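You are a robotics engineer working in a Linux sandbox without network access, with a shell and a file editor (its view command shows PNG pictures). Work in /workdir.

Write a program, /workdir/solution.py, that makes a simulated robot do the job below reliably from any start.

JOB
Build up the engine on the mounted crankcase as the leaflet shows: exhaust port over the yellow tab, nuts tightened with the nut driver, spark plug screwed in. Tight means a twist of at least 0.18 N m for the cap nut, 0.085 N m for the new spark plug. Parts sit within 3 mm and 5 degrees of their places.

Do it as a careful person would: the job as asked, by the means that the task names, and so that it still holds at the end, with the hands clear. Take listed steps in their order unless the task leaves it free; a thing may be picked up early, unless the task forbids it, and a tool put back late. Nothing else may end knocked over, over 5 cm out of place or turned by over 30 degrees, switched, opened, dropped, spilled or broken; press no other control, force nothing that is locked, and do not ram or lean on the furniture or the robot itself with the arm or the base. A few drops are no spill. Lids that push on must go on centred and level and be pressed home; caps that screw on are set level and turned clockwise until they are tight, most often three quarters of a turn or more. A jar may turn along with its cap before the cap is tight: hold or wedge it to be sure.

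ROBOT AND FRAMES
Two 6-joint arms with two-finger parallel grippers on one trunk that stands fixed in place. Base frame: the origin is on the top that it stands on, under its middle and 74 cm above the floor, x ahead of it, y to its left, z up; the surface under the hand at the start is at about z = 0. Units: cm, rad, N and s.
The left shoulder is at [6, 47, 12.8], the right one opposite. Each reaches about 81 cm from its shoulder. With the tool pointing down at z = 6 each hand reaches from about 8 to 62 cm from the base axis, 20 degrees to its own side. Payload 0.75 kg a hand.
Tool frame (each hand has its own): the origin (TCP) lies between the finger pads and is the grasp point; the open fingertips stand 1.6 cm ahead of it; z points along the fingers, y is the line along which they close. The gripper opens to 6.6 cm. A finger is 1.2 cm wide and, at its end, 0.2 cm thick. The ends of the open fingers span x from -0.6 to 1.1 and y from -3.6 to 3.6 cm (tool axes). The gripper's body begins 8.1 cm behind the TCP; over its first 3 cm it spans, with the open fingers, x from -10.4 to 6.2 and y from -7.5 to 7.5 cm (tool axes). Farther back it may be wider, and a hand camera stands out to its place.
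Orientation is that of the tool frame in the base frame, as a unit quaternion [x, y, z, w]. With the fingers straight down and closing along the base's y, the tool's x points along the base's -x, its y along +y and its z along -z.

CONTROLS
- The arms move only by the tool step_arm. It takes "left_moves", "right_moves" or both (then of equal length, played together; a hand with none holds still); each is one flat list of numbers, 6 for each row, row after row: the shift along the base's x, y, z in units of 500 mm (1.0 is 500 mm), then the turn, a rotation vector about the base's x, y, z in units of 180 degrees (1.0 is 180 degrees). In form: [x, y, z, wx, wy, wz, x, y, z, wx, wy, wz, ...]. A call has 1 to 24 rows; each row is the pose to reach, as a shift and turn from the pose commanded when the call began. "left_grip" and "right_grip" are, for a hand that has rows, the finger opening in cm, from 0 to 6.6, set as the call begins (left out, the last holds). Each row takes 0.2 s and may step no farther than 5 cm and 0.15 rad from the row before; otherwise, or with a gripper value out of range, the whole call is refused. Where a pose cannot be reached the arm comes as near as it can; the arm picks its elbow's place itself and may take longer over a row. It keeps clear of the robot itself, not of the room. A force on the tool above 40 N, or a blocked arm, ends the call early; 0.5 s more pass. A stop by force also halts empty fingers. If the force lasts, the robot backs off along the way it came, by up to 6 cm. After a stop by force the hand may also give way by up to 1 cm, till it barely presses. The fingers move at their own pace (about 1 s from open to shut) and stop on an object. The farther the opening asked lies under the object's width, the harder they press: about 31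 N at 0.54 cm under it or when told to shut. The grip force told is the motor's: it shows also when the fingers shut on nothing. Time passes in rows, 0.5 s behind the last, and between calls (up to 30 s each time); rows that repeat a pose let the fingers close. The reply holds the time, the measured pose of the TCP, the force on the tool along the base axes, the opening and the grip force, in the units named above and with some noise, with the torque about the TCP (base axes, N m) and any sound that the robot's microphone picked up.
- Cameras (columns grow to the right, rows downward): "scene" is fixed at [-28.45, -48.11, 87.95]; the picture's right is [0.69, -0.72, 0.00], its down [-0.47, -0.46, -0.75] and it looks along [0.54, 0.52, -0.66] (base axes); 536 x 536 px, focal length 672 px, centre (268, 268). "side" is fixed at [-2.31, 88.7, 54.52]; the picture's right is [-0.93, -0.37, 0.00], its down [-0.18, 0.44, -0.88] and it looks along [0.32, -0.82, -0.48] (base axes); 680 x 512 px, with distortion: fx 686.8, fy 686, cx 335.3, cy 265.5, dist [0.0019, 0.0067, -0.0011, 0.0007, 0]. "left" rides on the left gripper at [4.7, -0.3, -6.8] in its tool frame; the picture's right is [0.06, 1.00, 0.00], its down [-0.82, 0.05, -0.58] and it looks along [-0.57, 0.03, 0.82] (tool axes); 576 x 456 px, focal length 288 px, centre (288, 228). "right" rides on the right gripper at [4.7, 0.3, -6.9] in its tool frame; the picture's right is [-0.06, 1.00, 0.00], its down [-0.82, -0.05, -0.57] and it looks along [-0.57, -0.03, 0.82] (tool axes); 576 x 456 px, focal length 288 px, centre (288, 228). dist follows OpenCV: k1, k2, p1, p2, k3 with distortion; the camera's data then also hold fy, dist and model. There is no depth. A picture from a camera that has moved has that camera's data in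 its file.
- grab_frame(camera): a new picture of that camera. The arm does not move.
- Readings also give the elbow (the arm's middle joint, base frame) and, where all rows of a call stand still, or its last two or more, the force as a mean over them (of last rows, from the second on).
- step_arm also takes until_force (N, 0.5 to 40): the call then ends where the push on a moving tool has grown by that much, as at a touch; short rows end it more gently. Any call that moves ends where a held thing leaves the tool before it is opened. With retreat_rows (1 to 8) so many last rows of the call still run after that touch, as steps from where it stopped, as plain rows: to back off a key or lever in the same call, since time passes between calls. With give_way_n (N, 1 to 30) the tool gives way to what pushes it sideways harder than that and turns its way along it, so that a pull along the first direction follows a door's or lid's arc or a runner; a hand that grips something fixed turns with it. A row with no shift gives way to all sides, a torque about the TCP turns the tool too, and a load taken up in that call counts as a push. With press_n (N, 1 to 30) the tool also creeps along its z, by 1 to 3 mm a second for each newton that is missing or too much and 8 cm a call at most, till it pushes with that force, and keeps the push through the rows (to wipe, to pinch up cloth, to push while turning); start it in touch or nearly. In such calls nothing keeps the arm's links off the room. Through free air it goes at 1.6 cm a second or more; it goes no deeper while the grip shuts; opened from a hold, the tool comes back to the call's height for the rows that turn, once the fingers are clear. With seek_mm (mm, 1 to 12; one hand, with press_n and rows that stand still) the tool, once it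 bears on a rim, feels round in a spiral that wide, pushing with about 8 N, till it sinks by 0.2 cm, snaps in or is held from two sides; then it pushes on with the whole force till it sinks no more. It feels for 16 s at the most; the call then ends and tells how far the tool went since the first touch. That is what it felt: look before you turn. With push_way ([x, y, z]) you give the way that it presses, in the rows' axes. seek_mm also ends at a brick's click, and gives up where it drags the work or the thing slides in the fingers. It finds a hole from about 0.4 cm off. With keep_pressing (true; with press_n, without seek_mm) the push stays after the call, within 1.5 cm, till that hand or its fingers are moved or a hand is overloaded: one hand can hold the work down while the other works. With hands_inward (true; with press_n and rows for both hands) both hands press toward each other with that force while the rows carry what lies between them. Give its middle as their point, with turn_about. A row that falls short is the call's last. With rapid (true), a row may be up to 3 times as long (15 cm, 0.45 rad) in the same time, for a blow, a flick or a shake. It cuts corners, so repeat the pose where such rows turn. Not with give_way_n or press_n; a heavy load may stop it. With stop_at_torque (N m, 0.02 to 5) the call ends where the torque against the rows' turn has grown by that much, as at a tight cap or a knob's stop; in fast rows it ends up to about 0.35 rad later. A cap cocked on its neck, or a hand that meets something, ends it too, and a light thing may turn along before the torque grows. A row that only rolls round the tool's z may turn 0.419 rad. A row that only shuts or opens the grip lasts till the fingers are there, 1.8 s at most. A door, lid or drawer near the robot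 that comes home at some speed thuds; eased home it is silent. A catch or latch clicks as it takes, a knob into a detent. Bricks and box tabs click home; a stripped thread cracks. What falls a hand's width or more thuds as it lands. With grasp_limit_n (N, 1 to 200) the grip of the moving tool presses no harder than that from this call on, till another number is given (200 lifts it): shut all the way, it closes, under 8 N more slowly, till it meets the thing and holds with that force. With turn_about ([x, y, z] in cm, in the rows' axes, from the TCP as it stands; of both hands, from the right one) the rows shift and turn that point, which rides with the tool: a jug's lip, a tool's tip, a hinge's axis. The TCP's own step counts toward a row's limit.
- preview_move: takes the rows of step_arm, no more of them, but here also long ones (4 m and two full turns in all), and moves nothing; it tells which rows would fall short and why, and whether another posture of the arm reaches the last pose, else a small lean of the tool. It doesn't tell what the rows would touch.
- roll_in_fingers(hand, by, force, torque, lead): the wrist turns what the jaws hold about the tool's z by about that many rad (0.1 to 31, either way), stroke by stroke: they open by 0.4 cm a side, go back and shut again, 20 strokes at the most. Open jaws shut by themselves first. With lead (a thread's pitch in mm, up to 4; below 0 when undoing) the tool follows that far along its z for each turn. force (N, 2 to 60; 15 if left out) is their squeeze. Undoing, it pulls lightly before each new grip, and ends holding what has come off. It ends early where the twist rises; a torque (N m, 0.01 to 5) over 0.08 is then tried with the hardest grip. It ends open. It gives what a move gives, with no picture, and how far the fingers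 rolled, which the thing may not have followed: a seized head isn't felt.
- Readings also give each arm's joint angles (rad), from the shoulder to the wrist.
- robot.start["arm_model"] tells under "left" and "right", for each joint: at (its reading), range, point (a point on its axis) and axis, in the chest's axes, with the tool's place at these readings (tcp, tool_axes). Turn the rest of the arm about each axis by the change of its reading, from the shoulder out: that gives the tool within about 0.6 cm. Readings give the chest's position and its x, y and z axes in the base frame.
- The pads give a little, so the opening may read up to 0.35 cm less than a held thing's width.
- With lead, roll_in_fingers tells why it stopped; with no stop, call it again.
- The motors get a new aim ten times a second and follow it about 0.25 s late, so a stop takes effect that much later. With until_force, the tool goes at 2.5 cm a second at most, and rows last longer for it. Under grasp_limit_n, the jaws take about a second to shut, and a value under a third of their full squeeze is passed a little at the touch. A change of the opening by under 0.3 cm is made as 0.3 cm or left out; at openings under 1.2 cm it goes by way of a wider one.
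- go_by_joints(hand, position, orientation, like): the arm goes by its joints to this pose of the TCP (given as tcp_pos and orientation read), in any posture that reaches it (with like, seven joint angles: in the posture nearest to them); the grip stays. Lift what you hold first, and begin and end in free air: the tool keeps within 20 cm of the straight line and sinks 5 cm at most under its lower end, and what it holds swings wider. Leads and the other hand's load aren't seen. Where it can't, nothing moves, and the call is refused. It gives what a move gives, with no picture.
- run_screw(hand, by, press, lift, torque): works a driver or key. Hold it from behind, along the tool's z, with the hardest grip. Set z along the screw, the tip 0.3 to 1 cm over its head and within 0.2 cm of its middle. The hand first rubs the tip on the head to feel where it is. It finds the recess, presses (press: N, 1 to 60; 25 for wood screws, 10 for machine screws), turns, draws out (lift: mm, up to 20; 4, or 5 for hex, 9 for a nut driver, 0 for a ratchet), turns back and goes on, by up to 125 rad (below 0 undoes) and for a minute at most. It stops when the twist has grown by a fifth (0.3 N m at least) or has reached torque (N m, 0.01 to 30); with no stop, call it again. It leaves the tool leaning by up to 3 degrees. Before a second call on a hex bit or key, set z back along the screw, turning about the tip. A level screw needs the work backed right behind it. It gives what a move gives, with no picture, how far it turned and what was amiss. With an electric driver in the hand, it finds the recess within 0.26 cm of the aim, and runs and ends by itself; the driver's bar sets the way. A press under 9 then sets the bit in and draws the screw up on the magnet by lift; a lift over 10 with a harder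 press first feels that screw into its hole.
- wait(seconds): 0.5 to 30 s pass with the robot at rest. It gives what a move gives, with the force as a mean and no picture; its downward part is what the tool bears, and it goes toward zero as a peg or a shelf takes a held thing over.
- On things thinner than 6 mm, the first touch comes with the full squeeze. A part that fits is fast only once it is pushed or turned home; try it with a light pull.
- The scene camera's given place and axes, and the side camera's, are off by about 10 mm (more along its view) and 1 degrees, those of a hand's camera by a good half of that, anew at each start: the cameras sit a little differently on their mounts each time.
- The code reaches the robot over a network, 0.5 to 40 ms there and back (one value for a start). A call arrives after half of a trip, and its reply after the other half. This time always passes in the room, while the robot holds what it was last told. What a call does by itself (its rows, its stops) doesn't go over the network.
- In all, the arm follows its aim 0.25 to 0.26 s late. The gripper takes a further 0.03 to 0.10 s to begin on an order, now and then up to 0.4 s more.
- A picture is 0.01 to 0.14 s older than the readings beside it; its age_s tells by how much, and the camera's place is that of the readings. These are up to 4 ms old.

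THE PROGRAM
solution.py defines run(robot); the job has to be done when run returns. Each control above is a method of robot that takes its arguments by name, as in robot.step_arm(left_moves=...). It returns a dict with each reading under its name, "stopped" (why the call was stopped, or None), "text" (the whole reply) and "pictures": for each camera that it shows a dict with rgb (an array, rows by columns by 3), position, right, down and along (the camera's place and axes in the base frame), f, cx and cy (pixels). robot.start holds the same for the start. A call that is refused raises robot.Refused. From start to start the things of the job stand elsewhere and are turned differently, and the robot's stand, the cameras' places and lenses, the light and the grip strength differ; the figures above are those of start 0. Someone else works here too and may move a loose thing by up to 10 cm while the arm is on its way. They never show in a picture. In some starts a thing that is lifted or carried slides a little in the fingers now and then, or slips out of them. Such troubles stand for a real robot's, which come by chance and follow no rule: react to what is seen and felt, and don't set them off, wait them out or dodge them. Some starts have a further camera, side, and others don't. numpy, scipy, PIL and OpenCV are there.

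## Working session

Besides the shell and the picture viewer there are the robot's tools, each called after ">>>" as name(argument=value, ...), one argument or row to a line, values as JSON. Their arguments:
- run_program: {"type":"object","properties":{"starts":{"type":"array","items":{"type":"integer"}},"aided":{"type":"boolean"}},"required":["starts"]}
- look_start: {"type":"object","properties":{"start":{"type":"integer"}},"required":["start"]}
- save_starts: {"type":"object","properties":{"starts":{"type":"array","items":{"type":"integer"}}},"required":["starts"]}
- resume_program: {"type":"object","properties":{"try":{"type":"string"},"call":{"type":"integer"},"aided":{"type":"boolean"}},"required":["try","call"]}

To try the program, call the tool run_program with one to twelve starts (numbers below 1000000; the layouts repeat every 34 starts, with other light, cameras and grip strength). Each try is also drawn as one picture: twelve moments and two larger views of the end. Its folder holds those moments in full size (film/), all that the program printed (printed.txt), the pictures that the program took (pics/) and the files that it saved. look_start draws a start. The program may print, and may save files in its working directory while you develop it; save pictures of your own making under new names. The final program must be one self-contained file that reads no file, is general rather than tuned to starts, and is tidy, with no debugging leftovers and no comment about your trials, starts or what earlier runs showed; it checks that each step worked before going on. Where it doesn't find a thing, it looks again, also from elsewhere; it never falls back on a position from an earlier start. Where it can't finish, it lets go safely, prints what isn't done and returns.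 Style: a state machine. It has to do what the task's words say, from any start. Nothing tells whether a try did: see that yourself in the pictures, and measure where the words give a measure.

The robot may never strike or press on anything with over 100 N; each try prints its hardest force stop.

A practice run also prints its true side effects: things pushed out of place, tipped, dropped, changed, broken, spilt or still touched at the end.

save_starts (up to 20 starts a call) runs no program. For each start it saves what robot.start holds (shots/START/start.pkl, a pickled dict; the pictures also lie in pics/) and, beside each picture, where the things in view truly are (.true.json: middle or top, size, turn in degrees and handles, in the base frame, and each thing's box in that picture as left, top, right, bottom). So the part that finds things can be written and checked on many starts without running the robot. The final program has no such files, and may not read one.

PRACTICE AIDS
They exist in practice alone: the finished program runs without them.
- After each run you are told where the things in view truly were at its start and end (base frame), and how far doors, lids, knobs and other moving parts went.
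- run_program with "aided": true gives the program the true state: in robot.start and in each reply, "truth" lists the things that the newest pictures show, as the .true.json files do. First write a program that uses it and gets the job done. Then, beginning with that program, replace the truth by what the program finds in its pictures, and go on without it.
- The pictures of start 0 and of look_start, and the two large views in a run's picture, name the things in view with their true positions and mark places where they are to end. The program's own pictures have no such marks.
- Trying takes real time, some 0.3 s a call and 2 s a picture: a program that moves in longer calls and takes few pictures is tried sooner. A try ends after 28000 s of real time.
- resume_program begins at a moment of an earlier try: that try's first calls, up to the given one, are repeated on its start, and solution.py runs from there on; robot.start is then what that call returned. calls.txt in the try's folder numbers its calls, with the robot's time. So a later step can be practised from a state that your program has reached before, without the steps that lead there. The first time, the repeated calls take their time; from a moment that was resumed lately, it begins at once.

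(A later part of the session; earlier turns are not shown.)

View /workdir/view/a.png

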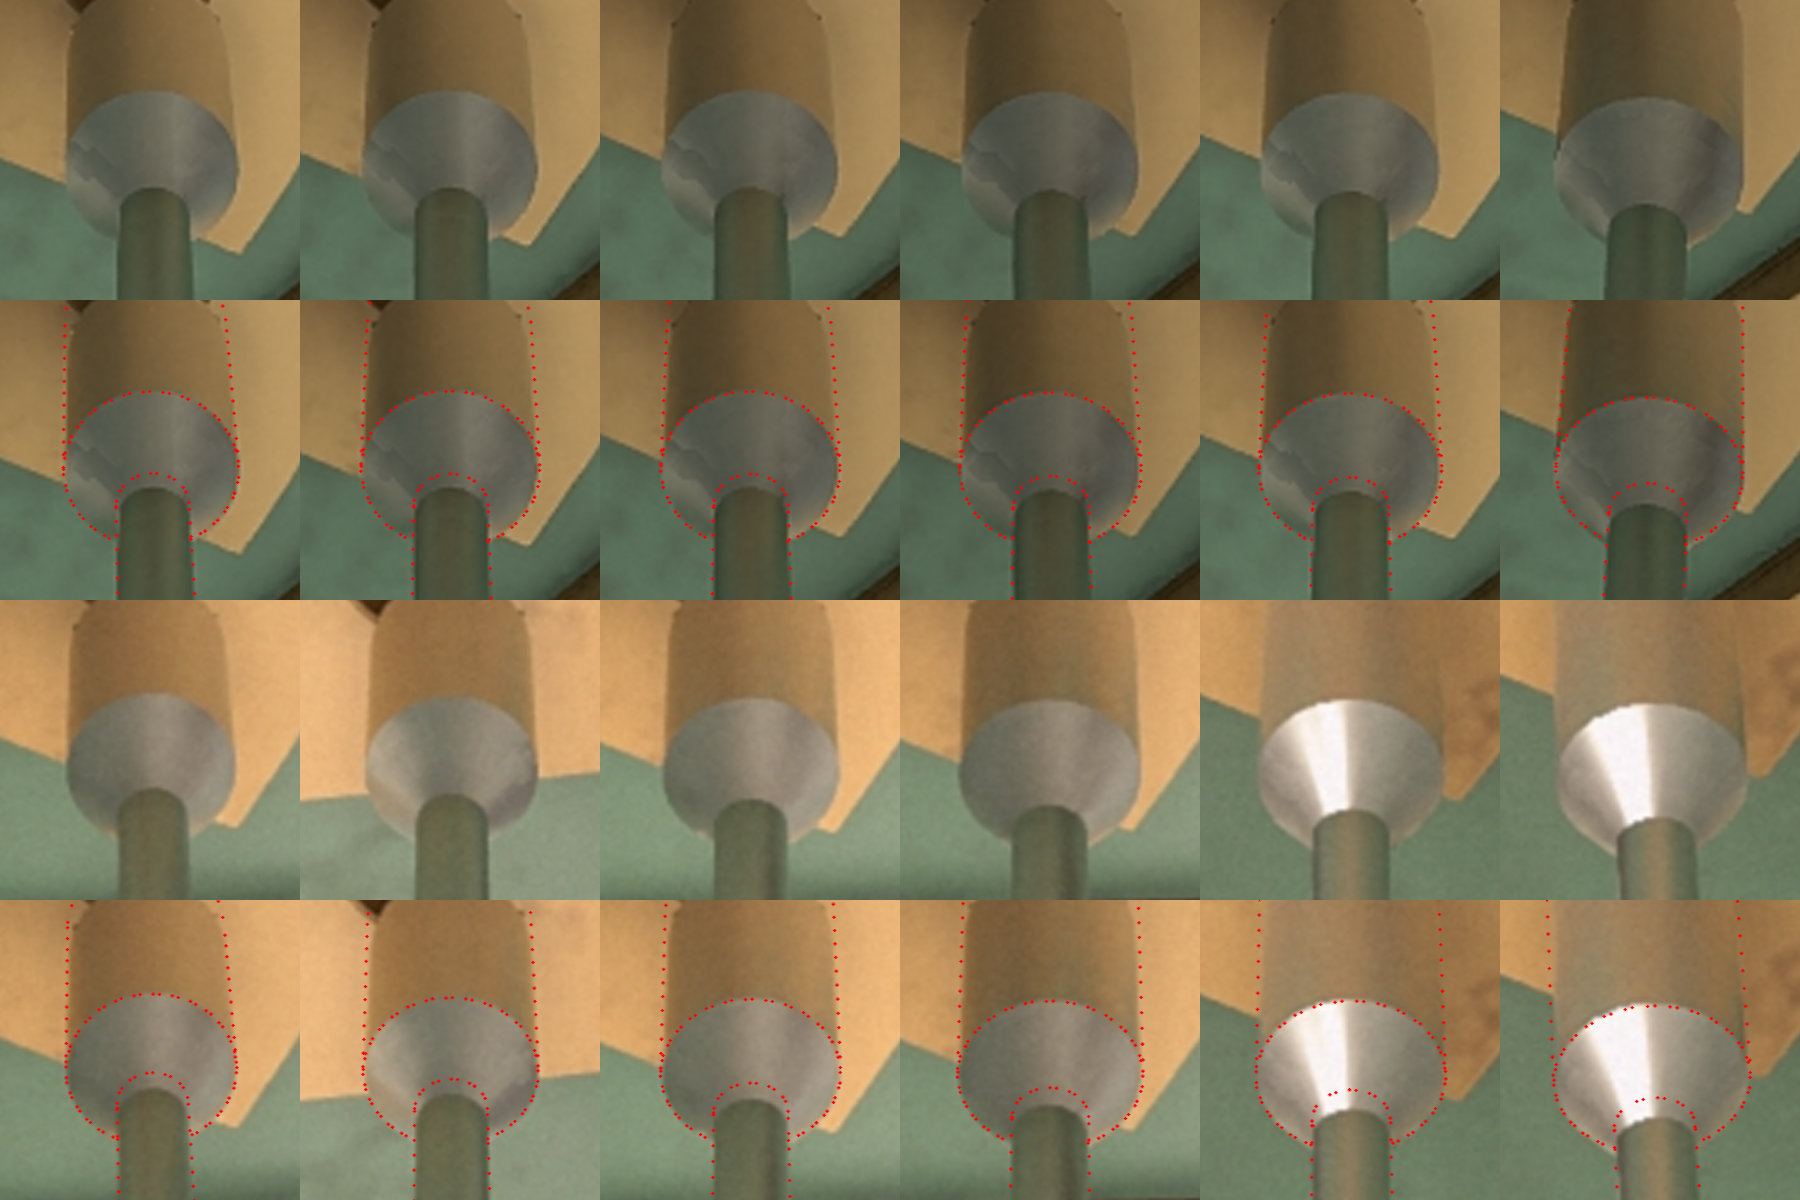

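```bash
cd /workdir; ls; wc -l src/*; cat build.py; ls dev; nproc
```

```text
__pycache__
build.py
dev
mont.py
pics
runs
shots
solution.py
src
start0
view
   117 src/a_geometry.py
   251 src/b_arm.py
   126 src/c_view.py
   147 src/d_calibrate.py
   123 src/e_outline.py
   156 src/f_things.py
    77 src/g_find.py
   122 src/h_plan.py
   195 src/i_scene.py
   136 src/j_plan.py
   244 src/k_cell.py
   327 src/l_hands.py
   178 src/m_job.py
  2199 total
import glob,sys,re,ast
def source(): return ''.join(open(f).read() for f in sorted(glob.glob('/workdir/src/[a-z]_*.py')))
def clean():
    out=''.join(l for l in source().splitlines(True) if not l.lstrip().startswith('trace('))
    ast.parse(out); assert 'trace' not in out
    return out
def traced():
    """one file with the logging harness in it"""
    h=open('/workdir/dev/harness.py').read().replace("sys.path[:0]=['/workdir','/workdir/dev']\n","").replace('import build,types','import types').replace('build.source()','SRC')
    y=open('/workdir/dev/y1.py').read().replace('from harness import *\n','')
    return 'SRC=%r\n'%source()+h+y
if __name__=='__main__':
    open('/workdir/dev/eng.py','w').write(source())
    if 'final' in sys.argv: open('/workdir/solution.py','w').write(clean())
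    if 'traced' in sys.argv: open('/workdir/solution.py','w').write(traced())
__pycache__
ba.py
ba2.py
crank.pkl
data.py
e1.py
e2.py
e3.py
ed.py
eng.py
f_things_old.txt
fake.py
fitarm.py
found_010_start0.pkl
found_011_start1.pkl
found_011_start10.pkl
found_011_start13.pkl
found_011_start22.pkl
found_016_start11.pkl
found_016_start14.pkl
found_016_start2.pkl
found_016_start23.pkl
found_016_start25.pkl
found_016_start26.pkl
found_016_start27.pkl
found_016_start30.pkl
found_016_start31.pkl
found_016_start32.pkl
found_016_start4.pkl
found_016_start8.pkl
fr2.py
fr3.py
harness.py
k_job_old.txt
kin.py
lg.sh
m1.py
m2.py
o1.txt
o2.txt
off.py
pba.py
plot.py
rect.py
rv.py
scene_010_start0.pkl
scene_011_start1.pkl
scene_011_start10.pkl
scene_011_start13.pkl
scene_011_start22.pkl
scene_016_start11.pkl
scene_016_start14.pkl
scene_016_start2.pkl
scene_016_start23.pkl
scene_016_start25.pkl
scene_016_start26.pkl
scene_016_start27.pkl
scene_016_start30.pkl
scene_016_start31.pkl
scene_016_start32.pkl
scene_016_start4.pkl
scene_016_start8.pkl
sf.py
src_017
src_old
t1.py
t10.py
t11.py
t12.py
t13.py
t14.py
t15.py
t16.py
t17.py
t18.py
t19.py
t2.py
t20.py
t21.py
t22.py
t23.py
t24.py
t25.py
t26.py
t27.py
t28.py
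t29.py
t3.py
t30.py
t31.py
t32.py
t33.py
t34.py
t35.py
t4.py
t5.py
t6.py
t7.py
t8.py
t9.py
u1.py
u10.py
u11.py
u12.py
u13.py
u14.py
u15.py
u2.py
u3.py
u4.py
u5.py
u6.py
u7.py
u8.py
u9.py
v0.py
v1.py
v2.py
v3.py
v4.py
v5.py
w1.py
w10.py
w11.py
w12.py
w13.py
w14.py
w15.py
w16.py
w17.py
w18.py
w19.py
w2.py
w20.py
w21.py
w22.py
w23.py
w24.py
w3.py
w4.py
w5.py
w6.py
w7.py
w8.py
w9.py
x1.py
x2.py
x3.py
xnut.pkl
y1.py
y2.py
y3.py
y4.py
y5.py
z1.py
z2.py
z3.py
z4.py
z5.py
2
```

```bash
cd /workdir; cat src/a_geometry.py src/b_arm.py src/c_view.py
```

```text
"""Builds up the blower engine: gaskets, barrel, head, cap nuts and spark plug.

Lengths are in cm and angles in rad. The arms' readings are off by some degrees, so the program first
calibrates both arms from hand-camera pictures; all planning is then done in that calibrated frame.
"""
import collections
import itertools

import cv2
import numpy as np
from scipy import ndimage
from scipy.sparse import csgraph
from scipy.spatial.transform import Rotation

# ----------------------------------------------------------------------------- geometry

X, Y, Z = np.eye(3)
DEG = np.pi / 180


def vec(*values):
    return np.array(values, float)


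def norm(v):
    return np.linalg.norm(v, axis=-1)


def unit(v):
    return v / (norm(v)[..., None] + 1e-12)


def turn(w):
    """Rotation matrix of a rotation vector."""
    return cv2.Rodrigues(np.array(w, float))[0]


def turn_of(R):
    """Rotation vector of a rotation matrix."""
    return Rotation.from_matrix(R).as_rotvec()


def wrap(angle, period=2 * np.pi):
    return (angle + period / 2) % period - period / 2


def skew(v):
    return np.cross(np.eye(3), v[..., None, :])


class Pose:
    """A rigid transform: position p and axes R (as columns)."""

    def __init__(self, p=(0, 0, 0), R=np.eye(3)):
        self.p, self.R = np.array(p, float), np.array(R, float)

    def __matmul__(self, other):
        return Pose(self(other.p), self.R @ other.R)

    def __call__(self, points):
        return np.asarray(points, float) @ self.R.T + self.p

    def local(self, points):
        return (np.asarray(points, float) - self.p) @ self.R

    def inv(self):
        return Pose(-self.p @ self.R, self.R.T)

    def moved(self, shift, rotation=(0, 0, 0)):
        """Shifted and turned about its own origin, along the parent's axes."""
        return Pose(self.p + shift, turn(rotation) @ self.R)

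    def raised(self, height):
        return self.moved(height * Z)

    def to(self, other):
        """The shift and turn that lead to the other pose."""
        return np.r_[other.p - self.p, turn_of(other.R @ self.R.T)]

    @property
    def yaw(self):
        return np.arctan2(self.R[1, 0], self.R[0, 0])

    @property
    def tilt(self):
        return np.arccos(np.clip(self.R[2, 2], -1, 1))


def upright(p, yaw=0.0):
    return Pose(p, turn(yaw * Z))


def about(centre, angle, rise=0.0):
    """A turn about the upright through a point."""
    return upright(centre + rise * Z, angle) @ Pose(-centre)


def axes_along(direction):
    """Axes whose z lies along a direction and whose y is level."""
    return turn(np.arctan2(direction[1], direction[0]) * Z) @ turn(np.arctan2(norm(direction[:2]), direction[2]) * Y)


def pointing_down(yaw, pitch=0.0, lean=0.0):
    """Tool axes with the fingers down; the camera is on the side opposite to yaw."""
    return turn(yaw * Z) @ turn(pitch * Y) @ turn(lean * X) @ np.diag([-1.0, 1.0, -1.0])


def box_points(low, high, gap=2.0):
    axes = [np.linspace(a, b, 2 + int((b - a) / gap)) for a, b in zip(low, high)]
    points = np.array(list(itertools.product(*axes)))
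    return points[np.any((points == low) | (points == high), 1)]


def jacobian(function, x, step=1e-3):
    """How the pose function(x) shifts and turns with each element of x."""
    here = function(x)
    return np.array([here.to(function(x + step * e)) for e in np.eye(len(x))]).T / step


# ----------------------------------------------------------------------------- arms

UPPER_ARM, ELBOW_BEND, FOREARM, HAND = np.hypot(30, 6), np.arctan2(6, 30), 30.0, 19.97
# Plans keep within these limits; a move that has been begun may pass them by the leeway.
JOINT_LOW = vec(-1.3, -1.75, 0.42, -2.95, 0.25, -2.92)
JOINT_HIGH = vec(2.2, 1.17, 3.0, 2.95, 2.13, 2.92)
LEEWAY = vec(0.04, 0.04, 0.12, 0.04, 0.04, 0.04)
# How far each joint trails its aim as it turns down or up: a constant, and a part for each link that gravity pulls on.
FRICTION_LAG = DEG * np.array([
    [(-0.2, 0, 0, 0), (-0.85, -1.6, -0.75, -0.35), (0.3, 0, -1.25, -0.34), (-0.15, 0, 0, 0), (-0.15, 0, 0, -0.13), (-0.17, 0, 0, 0)],
    [(0.14, 0, 0, 0), (0.35, -0.64, -0.2, -0.05), (0.45, 0, -0.45, -0.11), (0.2, 0, 0, 0), (0.19, 0, 0, -0.24), (0.2, 0, 0, 0)]])
OPEN = 6.6


class Trouble(Exception):
    """A step did not work out."""


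class Arm:
    """One arm: its calibrated kinematics and its moves.

    q are joint angles as they are read. The calibration holds the joints' offsets (0:6), the shift and turn of
    the hand camera on its mount (6:12), and the shift and tilt of the arm's base (12:17).
    """

    def __init__(self, robot, side):
        self.robot, self.side = robot, side
        self.sign = -1 if side == "left" else 1
        self.shoulder = vec(6, -47 * self.sign, 12.8)
        self.calibration = np.zeros(17)
        self.bias = np.zeros(3)
        self.friction = FRICTION_LAG.copy()
        self.take_readings(robot.start)
        self.aim = self.read
        self.mount = self.read.inv() @ camera_pose(robot.start["pictures"][side])

    # kinematics

    def links(self, q):
        """Elbow, wrist and tool pose of the ideal arm."""
        waist, slope = turn(self.sign * q[0] * Z), q[1] + q[2]
        elbow = self.shoulder + UPPER_ARM * waist @ vec(np.sin(q[1] + ELBOW_BEND), 0, np.cos(q[1] + ELBOW_BEND))
        fore = waist @ turn(slope * Y)
        wrist = elbow + FOREARM * fore[:, 2]
        R = fore @ turn(self.sign * q[3] * Z) @ turn(q[4] * Y) @ turn(self.sign * q[5] * Z)
        return elbow, wrist, Pose(wrist + HAND * R[:, 2], R)

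    def ideal_pose(self, q):
        return self.links(q)[2]

    def ideal_joints(self, pose):
        wrist = pose.p - HAND * pose.R[:, 2] - self.shoulder
        waist = np.arctan2(wrist[1], wrist[0])
        cosine = np.clip((wrist @ wrist - UPPER_ARM ** 2 - FOREARM ** 2) / (2 * UPPER_ARM * FOREARM), -1, 1)
        bend = np.arccos(cosine)
        slope = np.arctan2(norm(wrist[:2]), wrist[2]) - np.arctan2(FOREARM * np.sin(bend), UPPER_ARM + FOREARM * cosine)
        M = (turn(waist * Z) @ turn((slope + bend) * Y)).T @ pose.R
        return vec(self.sign * waist, slope - ELBOW_BEND, bend + ELBOW_BEND, self.sign * np.arctan2(M[1, 2], M[0, 2]),
                   np.arccos(np.clip(M[2, 2], -1, 1)), self.sign * np.arctan2(M[2, 1], -M[2, 0]))

    def base_error(self, calibration):
        R = turn(np.r_[calibration[15:17], 0])
        return Pose(self.shoulder + calibration[12:15] - R @ self.shoulder, R)

    def tool_at(self, q, calibration=None):
        c = self.calibration if calibration is None else calibration
        return self.base_error(c) @ self.ideal_pose(q + c[:6])

    def camera_on_tool(self, calibration=None):
        c = self.calibration if calibration is None else calibration
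        return self.mount.moved(c[6:9], c[9:12])

    def camera_at(self, q, calibration=None):
        return self.tool_at(q, calibration) @ self.camera_on_tool(calibration)

    def joints_for(self, tool):
        return self.ideal_joints(self.base_error(self.calibration).inv() @ tool) - self.calibration[:6]

    def to_spare(self, tool):
        """How far each joint is from its limits at a pose."""
        q = self.joints_for(tool)
        return np.minimum(q - JOINT_LOW, JOINT_HIGH - q)

    def reaches(self, tool, margin=0.0):
        return bool(np.all(self.to_spare(tool) > margin))

    def lag_band(self, q):
        """The lags between which friction holds each joint still."""
        hand = turn((q[1] + q[2]) * Y) @ turn(q[3] * Z) @ turn(q[4] * Y)
        return self.friction @ vec(1, np.sin(q[1] + ELBOW_BEND), np.sin(q[1] + q[2]), hand[0, 2])

    @property
    def tool(self):
        return self.tool_at(self.q)

    # readings

    def take_readings(self, reply):
        """The joint readings give the better orientation, the pose reading the better position."""
        angles = np.array(reply[self.side + "_joint angles"], float)[[0, 1, 3, 4, 5, 6]]
        self.read = Pose(reply[self.side + "_tcp_pos"] + self.bias, self.ideal_pose(angles).R)
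        self.q = self.ideal_joints(self.read)
        self.width = reply[self.side + "_width"]
        self.torque = reply[self.side + "_moment"][2]
        self.force = np.array(reply[self.side + "_wrist_force"], float)
        self.reply = reply

    def learn_bias(self, views):
        """Parts the camera's given place on the tool from a constant offset in the pose readings."""
        rates = np.concatenate([np.c_[view.read.R, np.eye(3)] for view in views])
        found = np.linalg.lstsq(rates, np.concatenate([view.given.p - view.read.p for view in views]), rcond=None)[0]
        self.mount = Pose(found[:3], Rotation.from_matrix([view.read.R.T @ view.given.R for view in views]).mean().as_matrix())
        self.aim, self.bias = self.aim.moved(found[3:] - self.bias), found[3:]
        self.take_readings(self.reply)

    def call(self, control, **arguments):
        """Calls a control that leaves the arm's aim where the arm ends."""
        self.take_readings(getattr(self.robot, control)(**arguments))
        return self.reply

    def look(self):
        return View(self, self.robot.grab_frame(camera=self.side)["pictures"][self.side])

    # moves

    def play(self, aims, grip=None, **options):
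        """Plays ideal tool poses as rows. Returns why the arm was stopped, or None."""
        for first in range(0, len(aims), 20):
            chunk = aims[first:first + 20]
            rows = np.array([self.aim.to(aim) for aim in chunk]) / vec(50, 50, 50, np.pi, np.pi, np.pi)
            arguments = {self.side + "_moves": rows.ravel().tolist(), **options}
            if grip is not None and first == 0:
                arguments[self.side + "_grip"] = float(np.clip(grip, 0, OPEN))
            stopped = self.call("step_arm", **arguments)["stopped"]
            self.aim = self.read if stopped else chunk[-1]
            if stopped:
                return stopped
        return None

    def follow(self, path, grip=None, insist=False, wait=0, rest=0, **options):
        """Runs through joint angles, each joint aimed ahead by the lag that its friction causes."""
        lag = self.ideal_joints(self.aim) - self.q
        beyond = (lag - np.clip(lag, *self.lag_band(self.q))) * insist
        aims, last = [self.aim], self.q
        for q in path:
            low, high = self.lag_band(q) + (np.minimum(beyond, 0), np.maximum(beyond, 0))
            lag, last = np.clip(lag + 10 * (q - last), low, high), q
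            aims += steps_between(aims[-1], self.ideal_pose(q + lag), 4.9, 0.44 if options.get("rapid") else 0.147)
        stretched = bool(last[2] < 0.65)
        return self.play(aims[:1] * wait + aims[1:] + aims[-1:] * max(rest, stretched), grip, **options)

    def swing(self, tool, grip=None, pace=1.0):
        """Goes to a pose by the joints, through free air."""
        start, goal = self.q, self.joints_for(tool)
        fine = np.linspace(start, goal, 61)
        poses = [self.ideal_pose(q) for q in fine]
        effort = np.r_[0, np.cumsum([max(norm(d[:3]) / 4.2, norm(d[3:]) / 0.135) + 1e-6
                                     for d in (a.to(b) for a, b in zip(poses, poses[1:]))])] / pace
        count = int(np.ceil(effort[-1]))
        marks = np.r_[np.linspace(0, 1, count + 1)[1:-1], 1 - 0.35 / count, 1] * effort[-1]
        path = [start + (goal - start) * s for s in np.interp(marks, effort, np.linspace(0, 1, 61))]
        if self.follow(path, grip, rest=1):
            raise Trouble("the %s arm was stopped on its way" % self.side)
        lag = self.ideal_joints(self.aim) - self.q
        for j in np.flatnonzero(abs(goal - start) > 3 * DEG):
            way = int(goal[j] > start[j])
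            self.friction[way, j, 0] += 0.12 * np.clip(lag[j] - self.lag_band(self.q)[way, j], -0.6 * DEG, 0.6 * DEG)
        self.regain()

    def glide(self, tool, step=1.5, via=(), **options):
        """Goes to a pose in straight lines. Returns why the arm was stopped, or None."""
        corners = [self.tool, *via, tool]
        return self.follow([self.joints_for(pose) for start, end in zip(corners, corners[1:])
                            for pose in steps_between(start, end, step, 0.12)], **options)

    def lift(self, tool, step, via=()):
        """Glides up to a pose in free air."""
        if self.glide(tool, step, via):
            raise Trouble("the %s hand was stopped on its way up" % self.side)
        self.regain()

    def feel_down(self, tool, step=0.3, **options):
        """Glides toward a pose that may lie beyond a touch."""
        if self.glide(tool, step, rest=1, **options):
            self.anchor()

    def settle(self, tool, point, within=0.1, tries=4):
        """Nudges the joints, the light ones by preference, till a point of the tool is over its place."""
        tip, scale = Pose(point), vec(within, within, 0.2, 1.2 * DEG, 1.2 * DEG, 0.6 * DEG)
        for attempt in range(tries + 1):
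            miss = (self.tool @ tip).to(tool @ tip)
            trace("   miss", miss[:3], miss[3:] / DEG)
            if (norm(miss[:2]) < within * (1 + 0.15 * attempt) and abs(miss[5]) < 1.0 * DEG) or attempt == tries:
                return
            J, wanted = jacobian(lambda q: self.tool_at(q) @ tip, self.q) / scale[:, None], miss * (1, 1, 0, 1, 1, 1) / scale
            for free in ([0, 3, 4, 5], [0, 2, 3, 4, 5], [0, 1, 2, 3, 4, 5]):
                change = np.zeros(6)
                change[free] = np.linalg.lstsq(J[:, free], wanted, rcond=None)[0]
                if norm(J @ change - wanted) < 1.1:
                    break
            self.follow([self.q + np.where(abs(change) > 0.04 * DEG, change, 0)], insist=True, rest=1)

    def lower(self, tool, point, within, via=()):
        """Glides down to a pose, insists if a point of the tool stays too high, and centres that point."""
        for insist in (False, True, True):
            if self.tool(point)[2] - tool(point)[2] > 0.1 and self.glide(tool, 0.55, () if insist else via, insist=insist):
                raise Trouble("the %s hand met something on its way down" % self.side)
        self.regain()
        self.settle(tool, point, within)

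    def twist(self, tool, centre, angle, step=0.14, sink=0.0, **options):
        """Turns the hand from a pose, clockwise about the upright through a point; it eases in and out."""
        count = max(1, int(np.ceil(abs(angle) / step)))
        shares = np.linspace(0, 1, count + 1)[1:]
        if count > 1 and step > 0.15:
            shares = np.r_[0.35 / count, (shares[:-1] + shares[1:]) / 2 - 0.15 / count, 1 - 0.25 / count, 1]
        path = [self.joints_for(about(centre, -share * angle, -share * sink) @ tool) for share in shares]
        return self.follow(path, **options, **({"rapid": True} if step > 0.15 else {}))

    def press(self, force, **options):
        """Creeps down till it pushes with the force."""
        self.play([self.aim] * 2, press_n=force, push_way=[0, 0, -1], **options)
        self.anchor()

    def anchor(self):
        """Makes the arm's aim known again after a stop, or a control that moved it by itself."""
        aim, before = self.ideal_pose(self.q + self.lag_band(self.q).mean(0)), self.tool
        self.call("go_by_joints", hand=self.side, position=(aim.p - self.bias).tolist(),
                  orientation=Rotation.from_matrix(aim.R).as_quat().tolist(), like=list(self.reply[self.side + "_joint angles"]))
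        self.aim = aim
        trace("   anchor", before.to(self.tool)[:3], before.to(self.tool)[3:] / DEG)

    def regain(self):
        """Anchors the aim if the arm stands farther from it than friction explains."""
        lag = self.ideal_joints(self.aim) - self.q
        if abs(lag - np.clip(lag, *self.lag_band(self.q))).max() > 1.1 * DEG:
            trace("   regain", (lag - np.clip(lag, *self.lag_band(self.q))) / DEG)
            self.anchor()

    def set_grip(self, width, force=None):
        options = {} if force is None else {"grasp_limit_n": force}
        self.play([self.aim] * (1 if force is None else 5), width, **options)


def steps_between(start, goal, shift, angle):
    """Poses on the straight way to the goal, no farther apart than given."""
    way = start.to(goal)
    count = max(1, int(np.ceil(max(norm(way[:3]) / shift, norm(way[3:]) / angle))))
    return [start.moved(way[:3] * k / count, way[3:] * k / count) for k in range(1, count + 1)]


# ----------------------------------------------------------------------------- pictures

FOCAL, CENTRE, COLUMNS, ROWS = 288.0, vec(287.5, 227.5), 576, 456
LENS = np.array([[FOCAL, 0, CENTRE[0]], [0, FOCAL, CENTRE[1]], [0, 0, 1]])
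PIXELS = np.stack(np.meshgrid(np.arange(COLUMNS), np.arange(ROWS)), -1).astype(np.float32)
TIP_Z = 1.6
TIP = vec(0.35, 0, TIP_Z)


def hand_at(point, yaw, pitch=0.0, lean=0.0):
    """The tool pose that has the middle of the fingertips at a point."""
    R = pointing_down(yaw, pitch, lean)
    return Pose(point - R @ TIP, R)


def pivot(angle):
    """A turn about the line between the fingertips, in the tool's frame."""
    return Pose(TIP, turn(angle * Y)) @ Pose(-TIP)


def camera_pose(picture):
    u, _, vt = np.linalg.svd(np.array([picture["right"], picture["down"], picture["along"]], float).T)
    return Pose(picture["position"], u @ vt)


def project(camera, points):
    local = camera.local(points)
    return FOCAL * local[..., :2] / np.maximum(local[..., 2:], 0.5) + CENTRE


def sample(image, pixels):
    """The image's values at pixel places (rows by columns by 2)."""
    pixels = np.asarray(pixels, np.float32)
    return cv2.remap(image, pixels[..., 0], pixels[..., 1], cv2.INTER_LINEAR, borderMode=cv2.BORDER_REPLICATE)


def finger_edges(width, side):
    """Start and end of a finger's three outer edges as its camera sees them (tool frame)."""
    inner, outer = side * width / 2, side * (width / 2 + 0.11)
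    top, low = vec(0.854, inner, TIP_Z), vec(-0.161, inner, TIP_Z)
    back = vec(0.854, outer, TIP_Z)
    along_back, along_low = vec(0.191, side * 0.467, -1), vec(-0.36, side * 0.1, -1)
    return [(back + 0.15 * along_back, back + 3.0 * along_back),
            (low + 0.2 * (top - low), top + 0.15 * (low - top)),
            (low + 4.5 * along_low, low + 0.2 * along_low)]


class View:
    """A picture of a hand camera, with the arm's posture when it was taken."""

    def __init__(self, arm, picture):
        self.arm, self.width = arm, arm.width
        self.rgb = np.ascontiguousarray(picture["rgb"], np.uint8)
        self.read, self.given = arm.read.moved(-arm.bias), camera_pose(picture)
        self.place()

    def place(self, margin=5):
        """Takes the camera's pose and the fingers' outline from the arm's calibration."""
        self.q = self.arm.ideal_joints(self.given @ self.arm.mount.inv())
        self.tool, self.camera = self.arm.tool_at(self.q), self.arm.camera_at(self.q)
        hidden = np.zeros((ROWS, COLUMNS), np.uint8)
        for side in (-1, 1):
            (back, far_back), _, (far_low, low) = (project(self.arm.camera_on_tool(), np.array(edge))
                                                   for edge in finger_edges(self.width, side))
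            knuckle = far_back + 0.15 * (far_back - back)
            outline = [back - 0.06 * (far_back - back), knuckle, knuckle + (side * 200, -12), knuckle + (side * 900, 200),
                       low + 4 * (far_low - low), low - 0.05 * (far_low - low)]
            cv2.fillPoly(hidden, [np.round(outline).astype(np.int32)], 1)
        self.free = 1 - cv2.dilate(hidden, np.ones((2 * margin + 1,) * 2, np.uint8))
        self.free[[0, 1, -2, -1]] = self.free[:, [0, 1, -2, -1]] = 0

    def project(self, points):
        return project(self.camera, points)

    def shows(self, pixels):
        column, row = np.moveaxis(np.clip(np.round(pixels), 0, (COLUMNS - 1, ROWS - 1)).astype(int), -1, 0)
        return self.free[row, column] > 0

    def rays(self, pixels):
        return unit(np.concatenate([(pixels - CENTRE) / FOCAL, np.ones_like(pixels[..., :1])], -1) @ self.camera.R.T)

    def weight(self):
        """How well each pixel shows the table: steeply from above is best."""
        steep = np.maximum(-self.rays(PIXELS[4::8, 4::8])[..., 2] - 0.45, 0).astype(np.float32) / 0.55
        return cv2.resize(steep, (COLUMNS, ROWS)) * self.free

    def colours(self, points):
        """The logarithms of the colours at points."""
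        return np.log(sample(self.rgb, self.project(points)[None])[0] + 12.0)

    def paint(self, image, points, value):
        """Fills what the hull of some points covers."""
        points = points[self.camera.local(points)[:, 2] > 1]
        if len(points) > 2:
            cv2.fillConvexPoly(image, cv2.convexHull(self.project(points).round().astype(np.int32)), value)


def find_edges(image, pixels, normals, reach, polarity=0):
    """How far along each normal the best edge lies, and its contrast. Polarity 1 asks for dark to light."""
    steps = np.arange(-reach - 1.5, reach + 1.6, 0.5)
    along = normals[:, ::-1] * (1, -1)
    profile = sum(sample(image, (pixels + k * along)[:, None] + steps[:, None] * normals[:, None]).astype(np.float32)
                  for k in (-1, 0, 1)) / 3
    rise = profile[:, 4:] - profile[:, :-4]
    contrast = np.maximum(polarity * rise.mean(-1), 0) if polarity else np.sqrt((rise ** 2).mean(-1))
    left, middle, right = contrast[:, :-2], contrast[:, 1:-1], contrast[:, 2:]
    steps = steps[3:-3]
    score = np.where((middle >= left) & (middle > right), np.sqrt(middle) * np.exp(-0.5 * (steps / reach) ** 2), 0)
    pick = np.arange(len(pixels)), score.argmax(1)
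    bend = np.minimum(left[pick] - 2 * middle[pick] + right[pick], -1e-3)
    return steps[pick[1]] + np.clip(0.25 * (left[pick] - right[pick]) / bend, -0.3, 0.3), middle[pick] * (score[pick] > 0)


def image_normals(camera, points, tangents):
    pixels = project(camera, points)
    along = unit(project(camera, points + 0.05 * tangents) - pixels)
    return pixels, along[:, ::-1] * (1, -1)


def pixel_gradient(camera, points):
    """How the pixel of each point moves with the point (n by 2 by 3)."""
    local = camera.local(points)
    depth = np.maximum(local[:, 2], 0.5)[:, None]
    return FOCAL / depth[..., None] * (camera.R.T[:2] - (local[:, :2] / depth)[..., None] * camera.R[:, 2])
```

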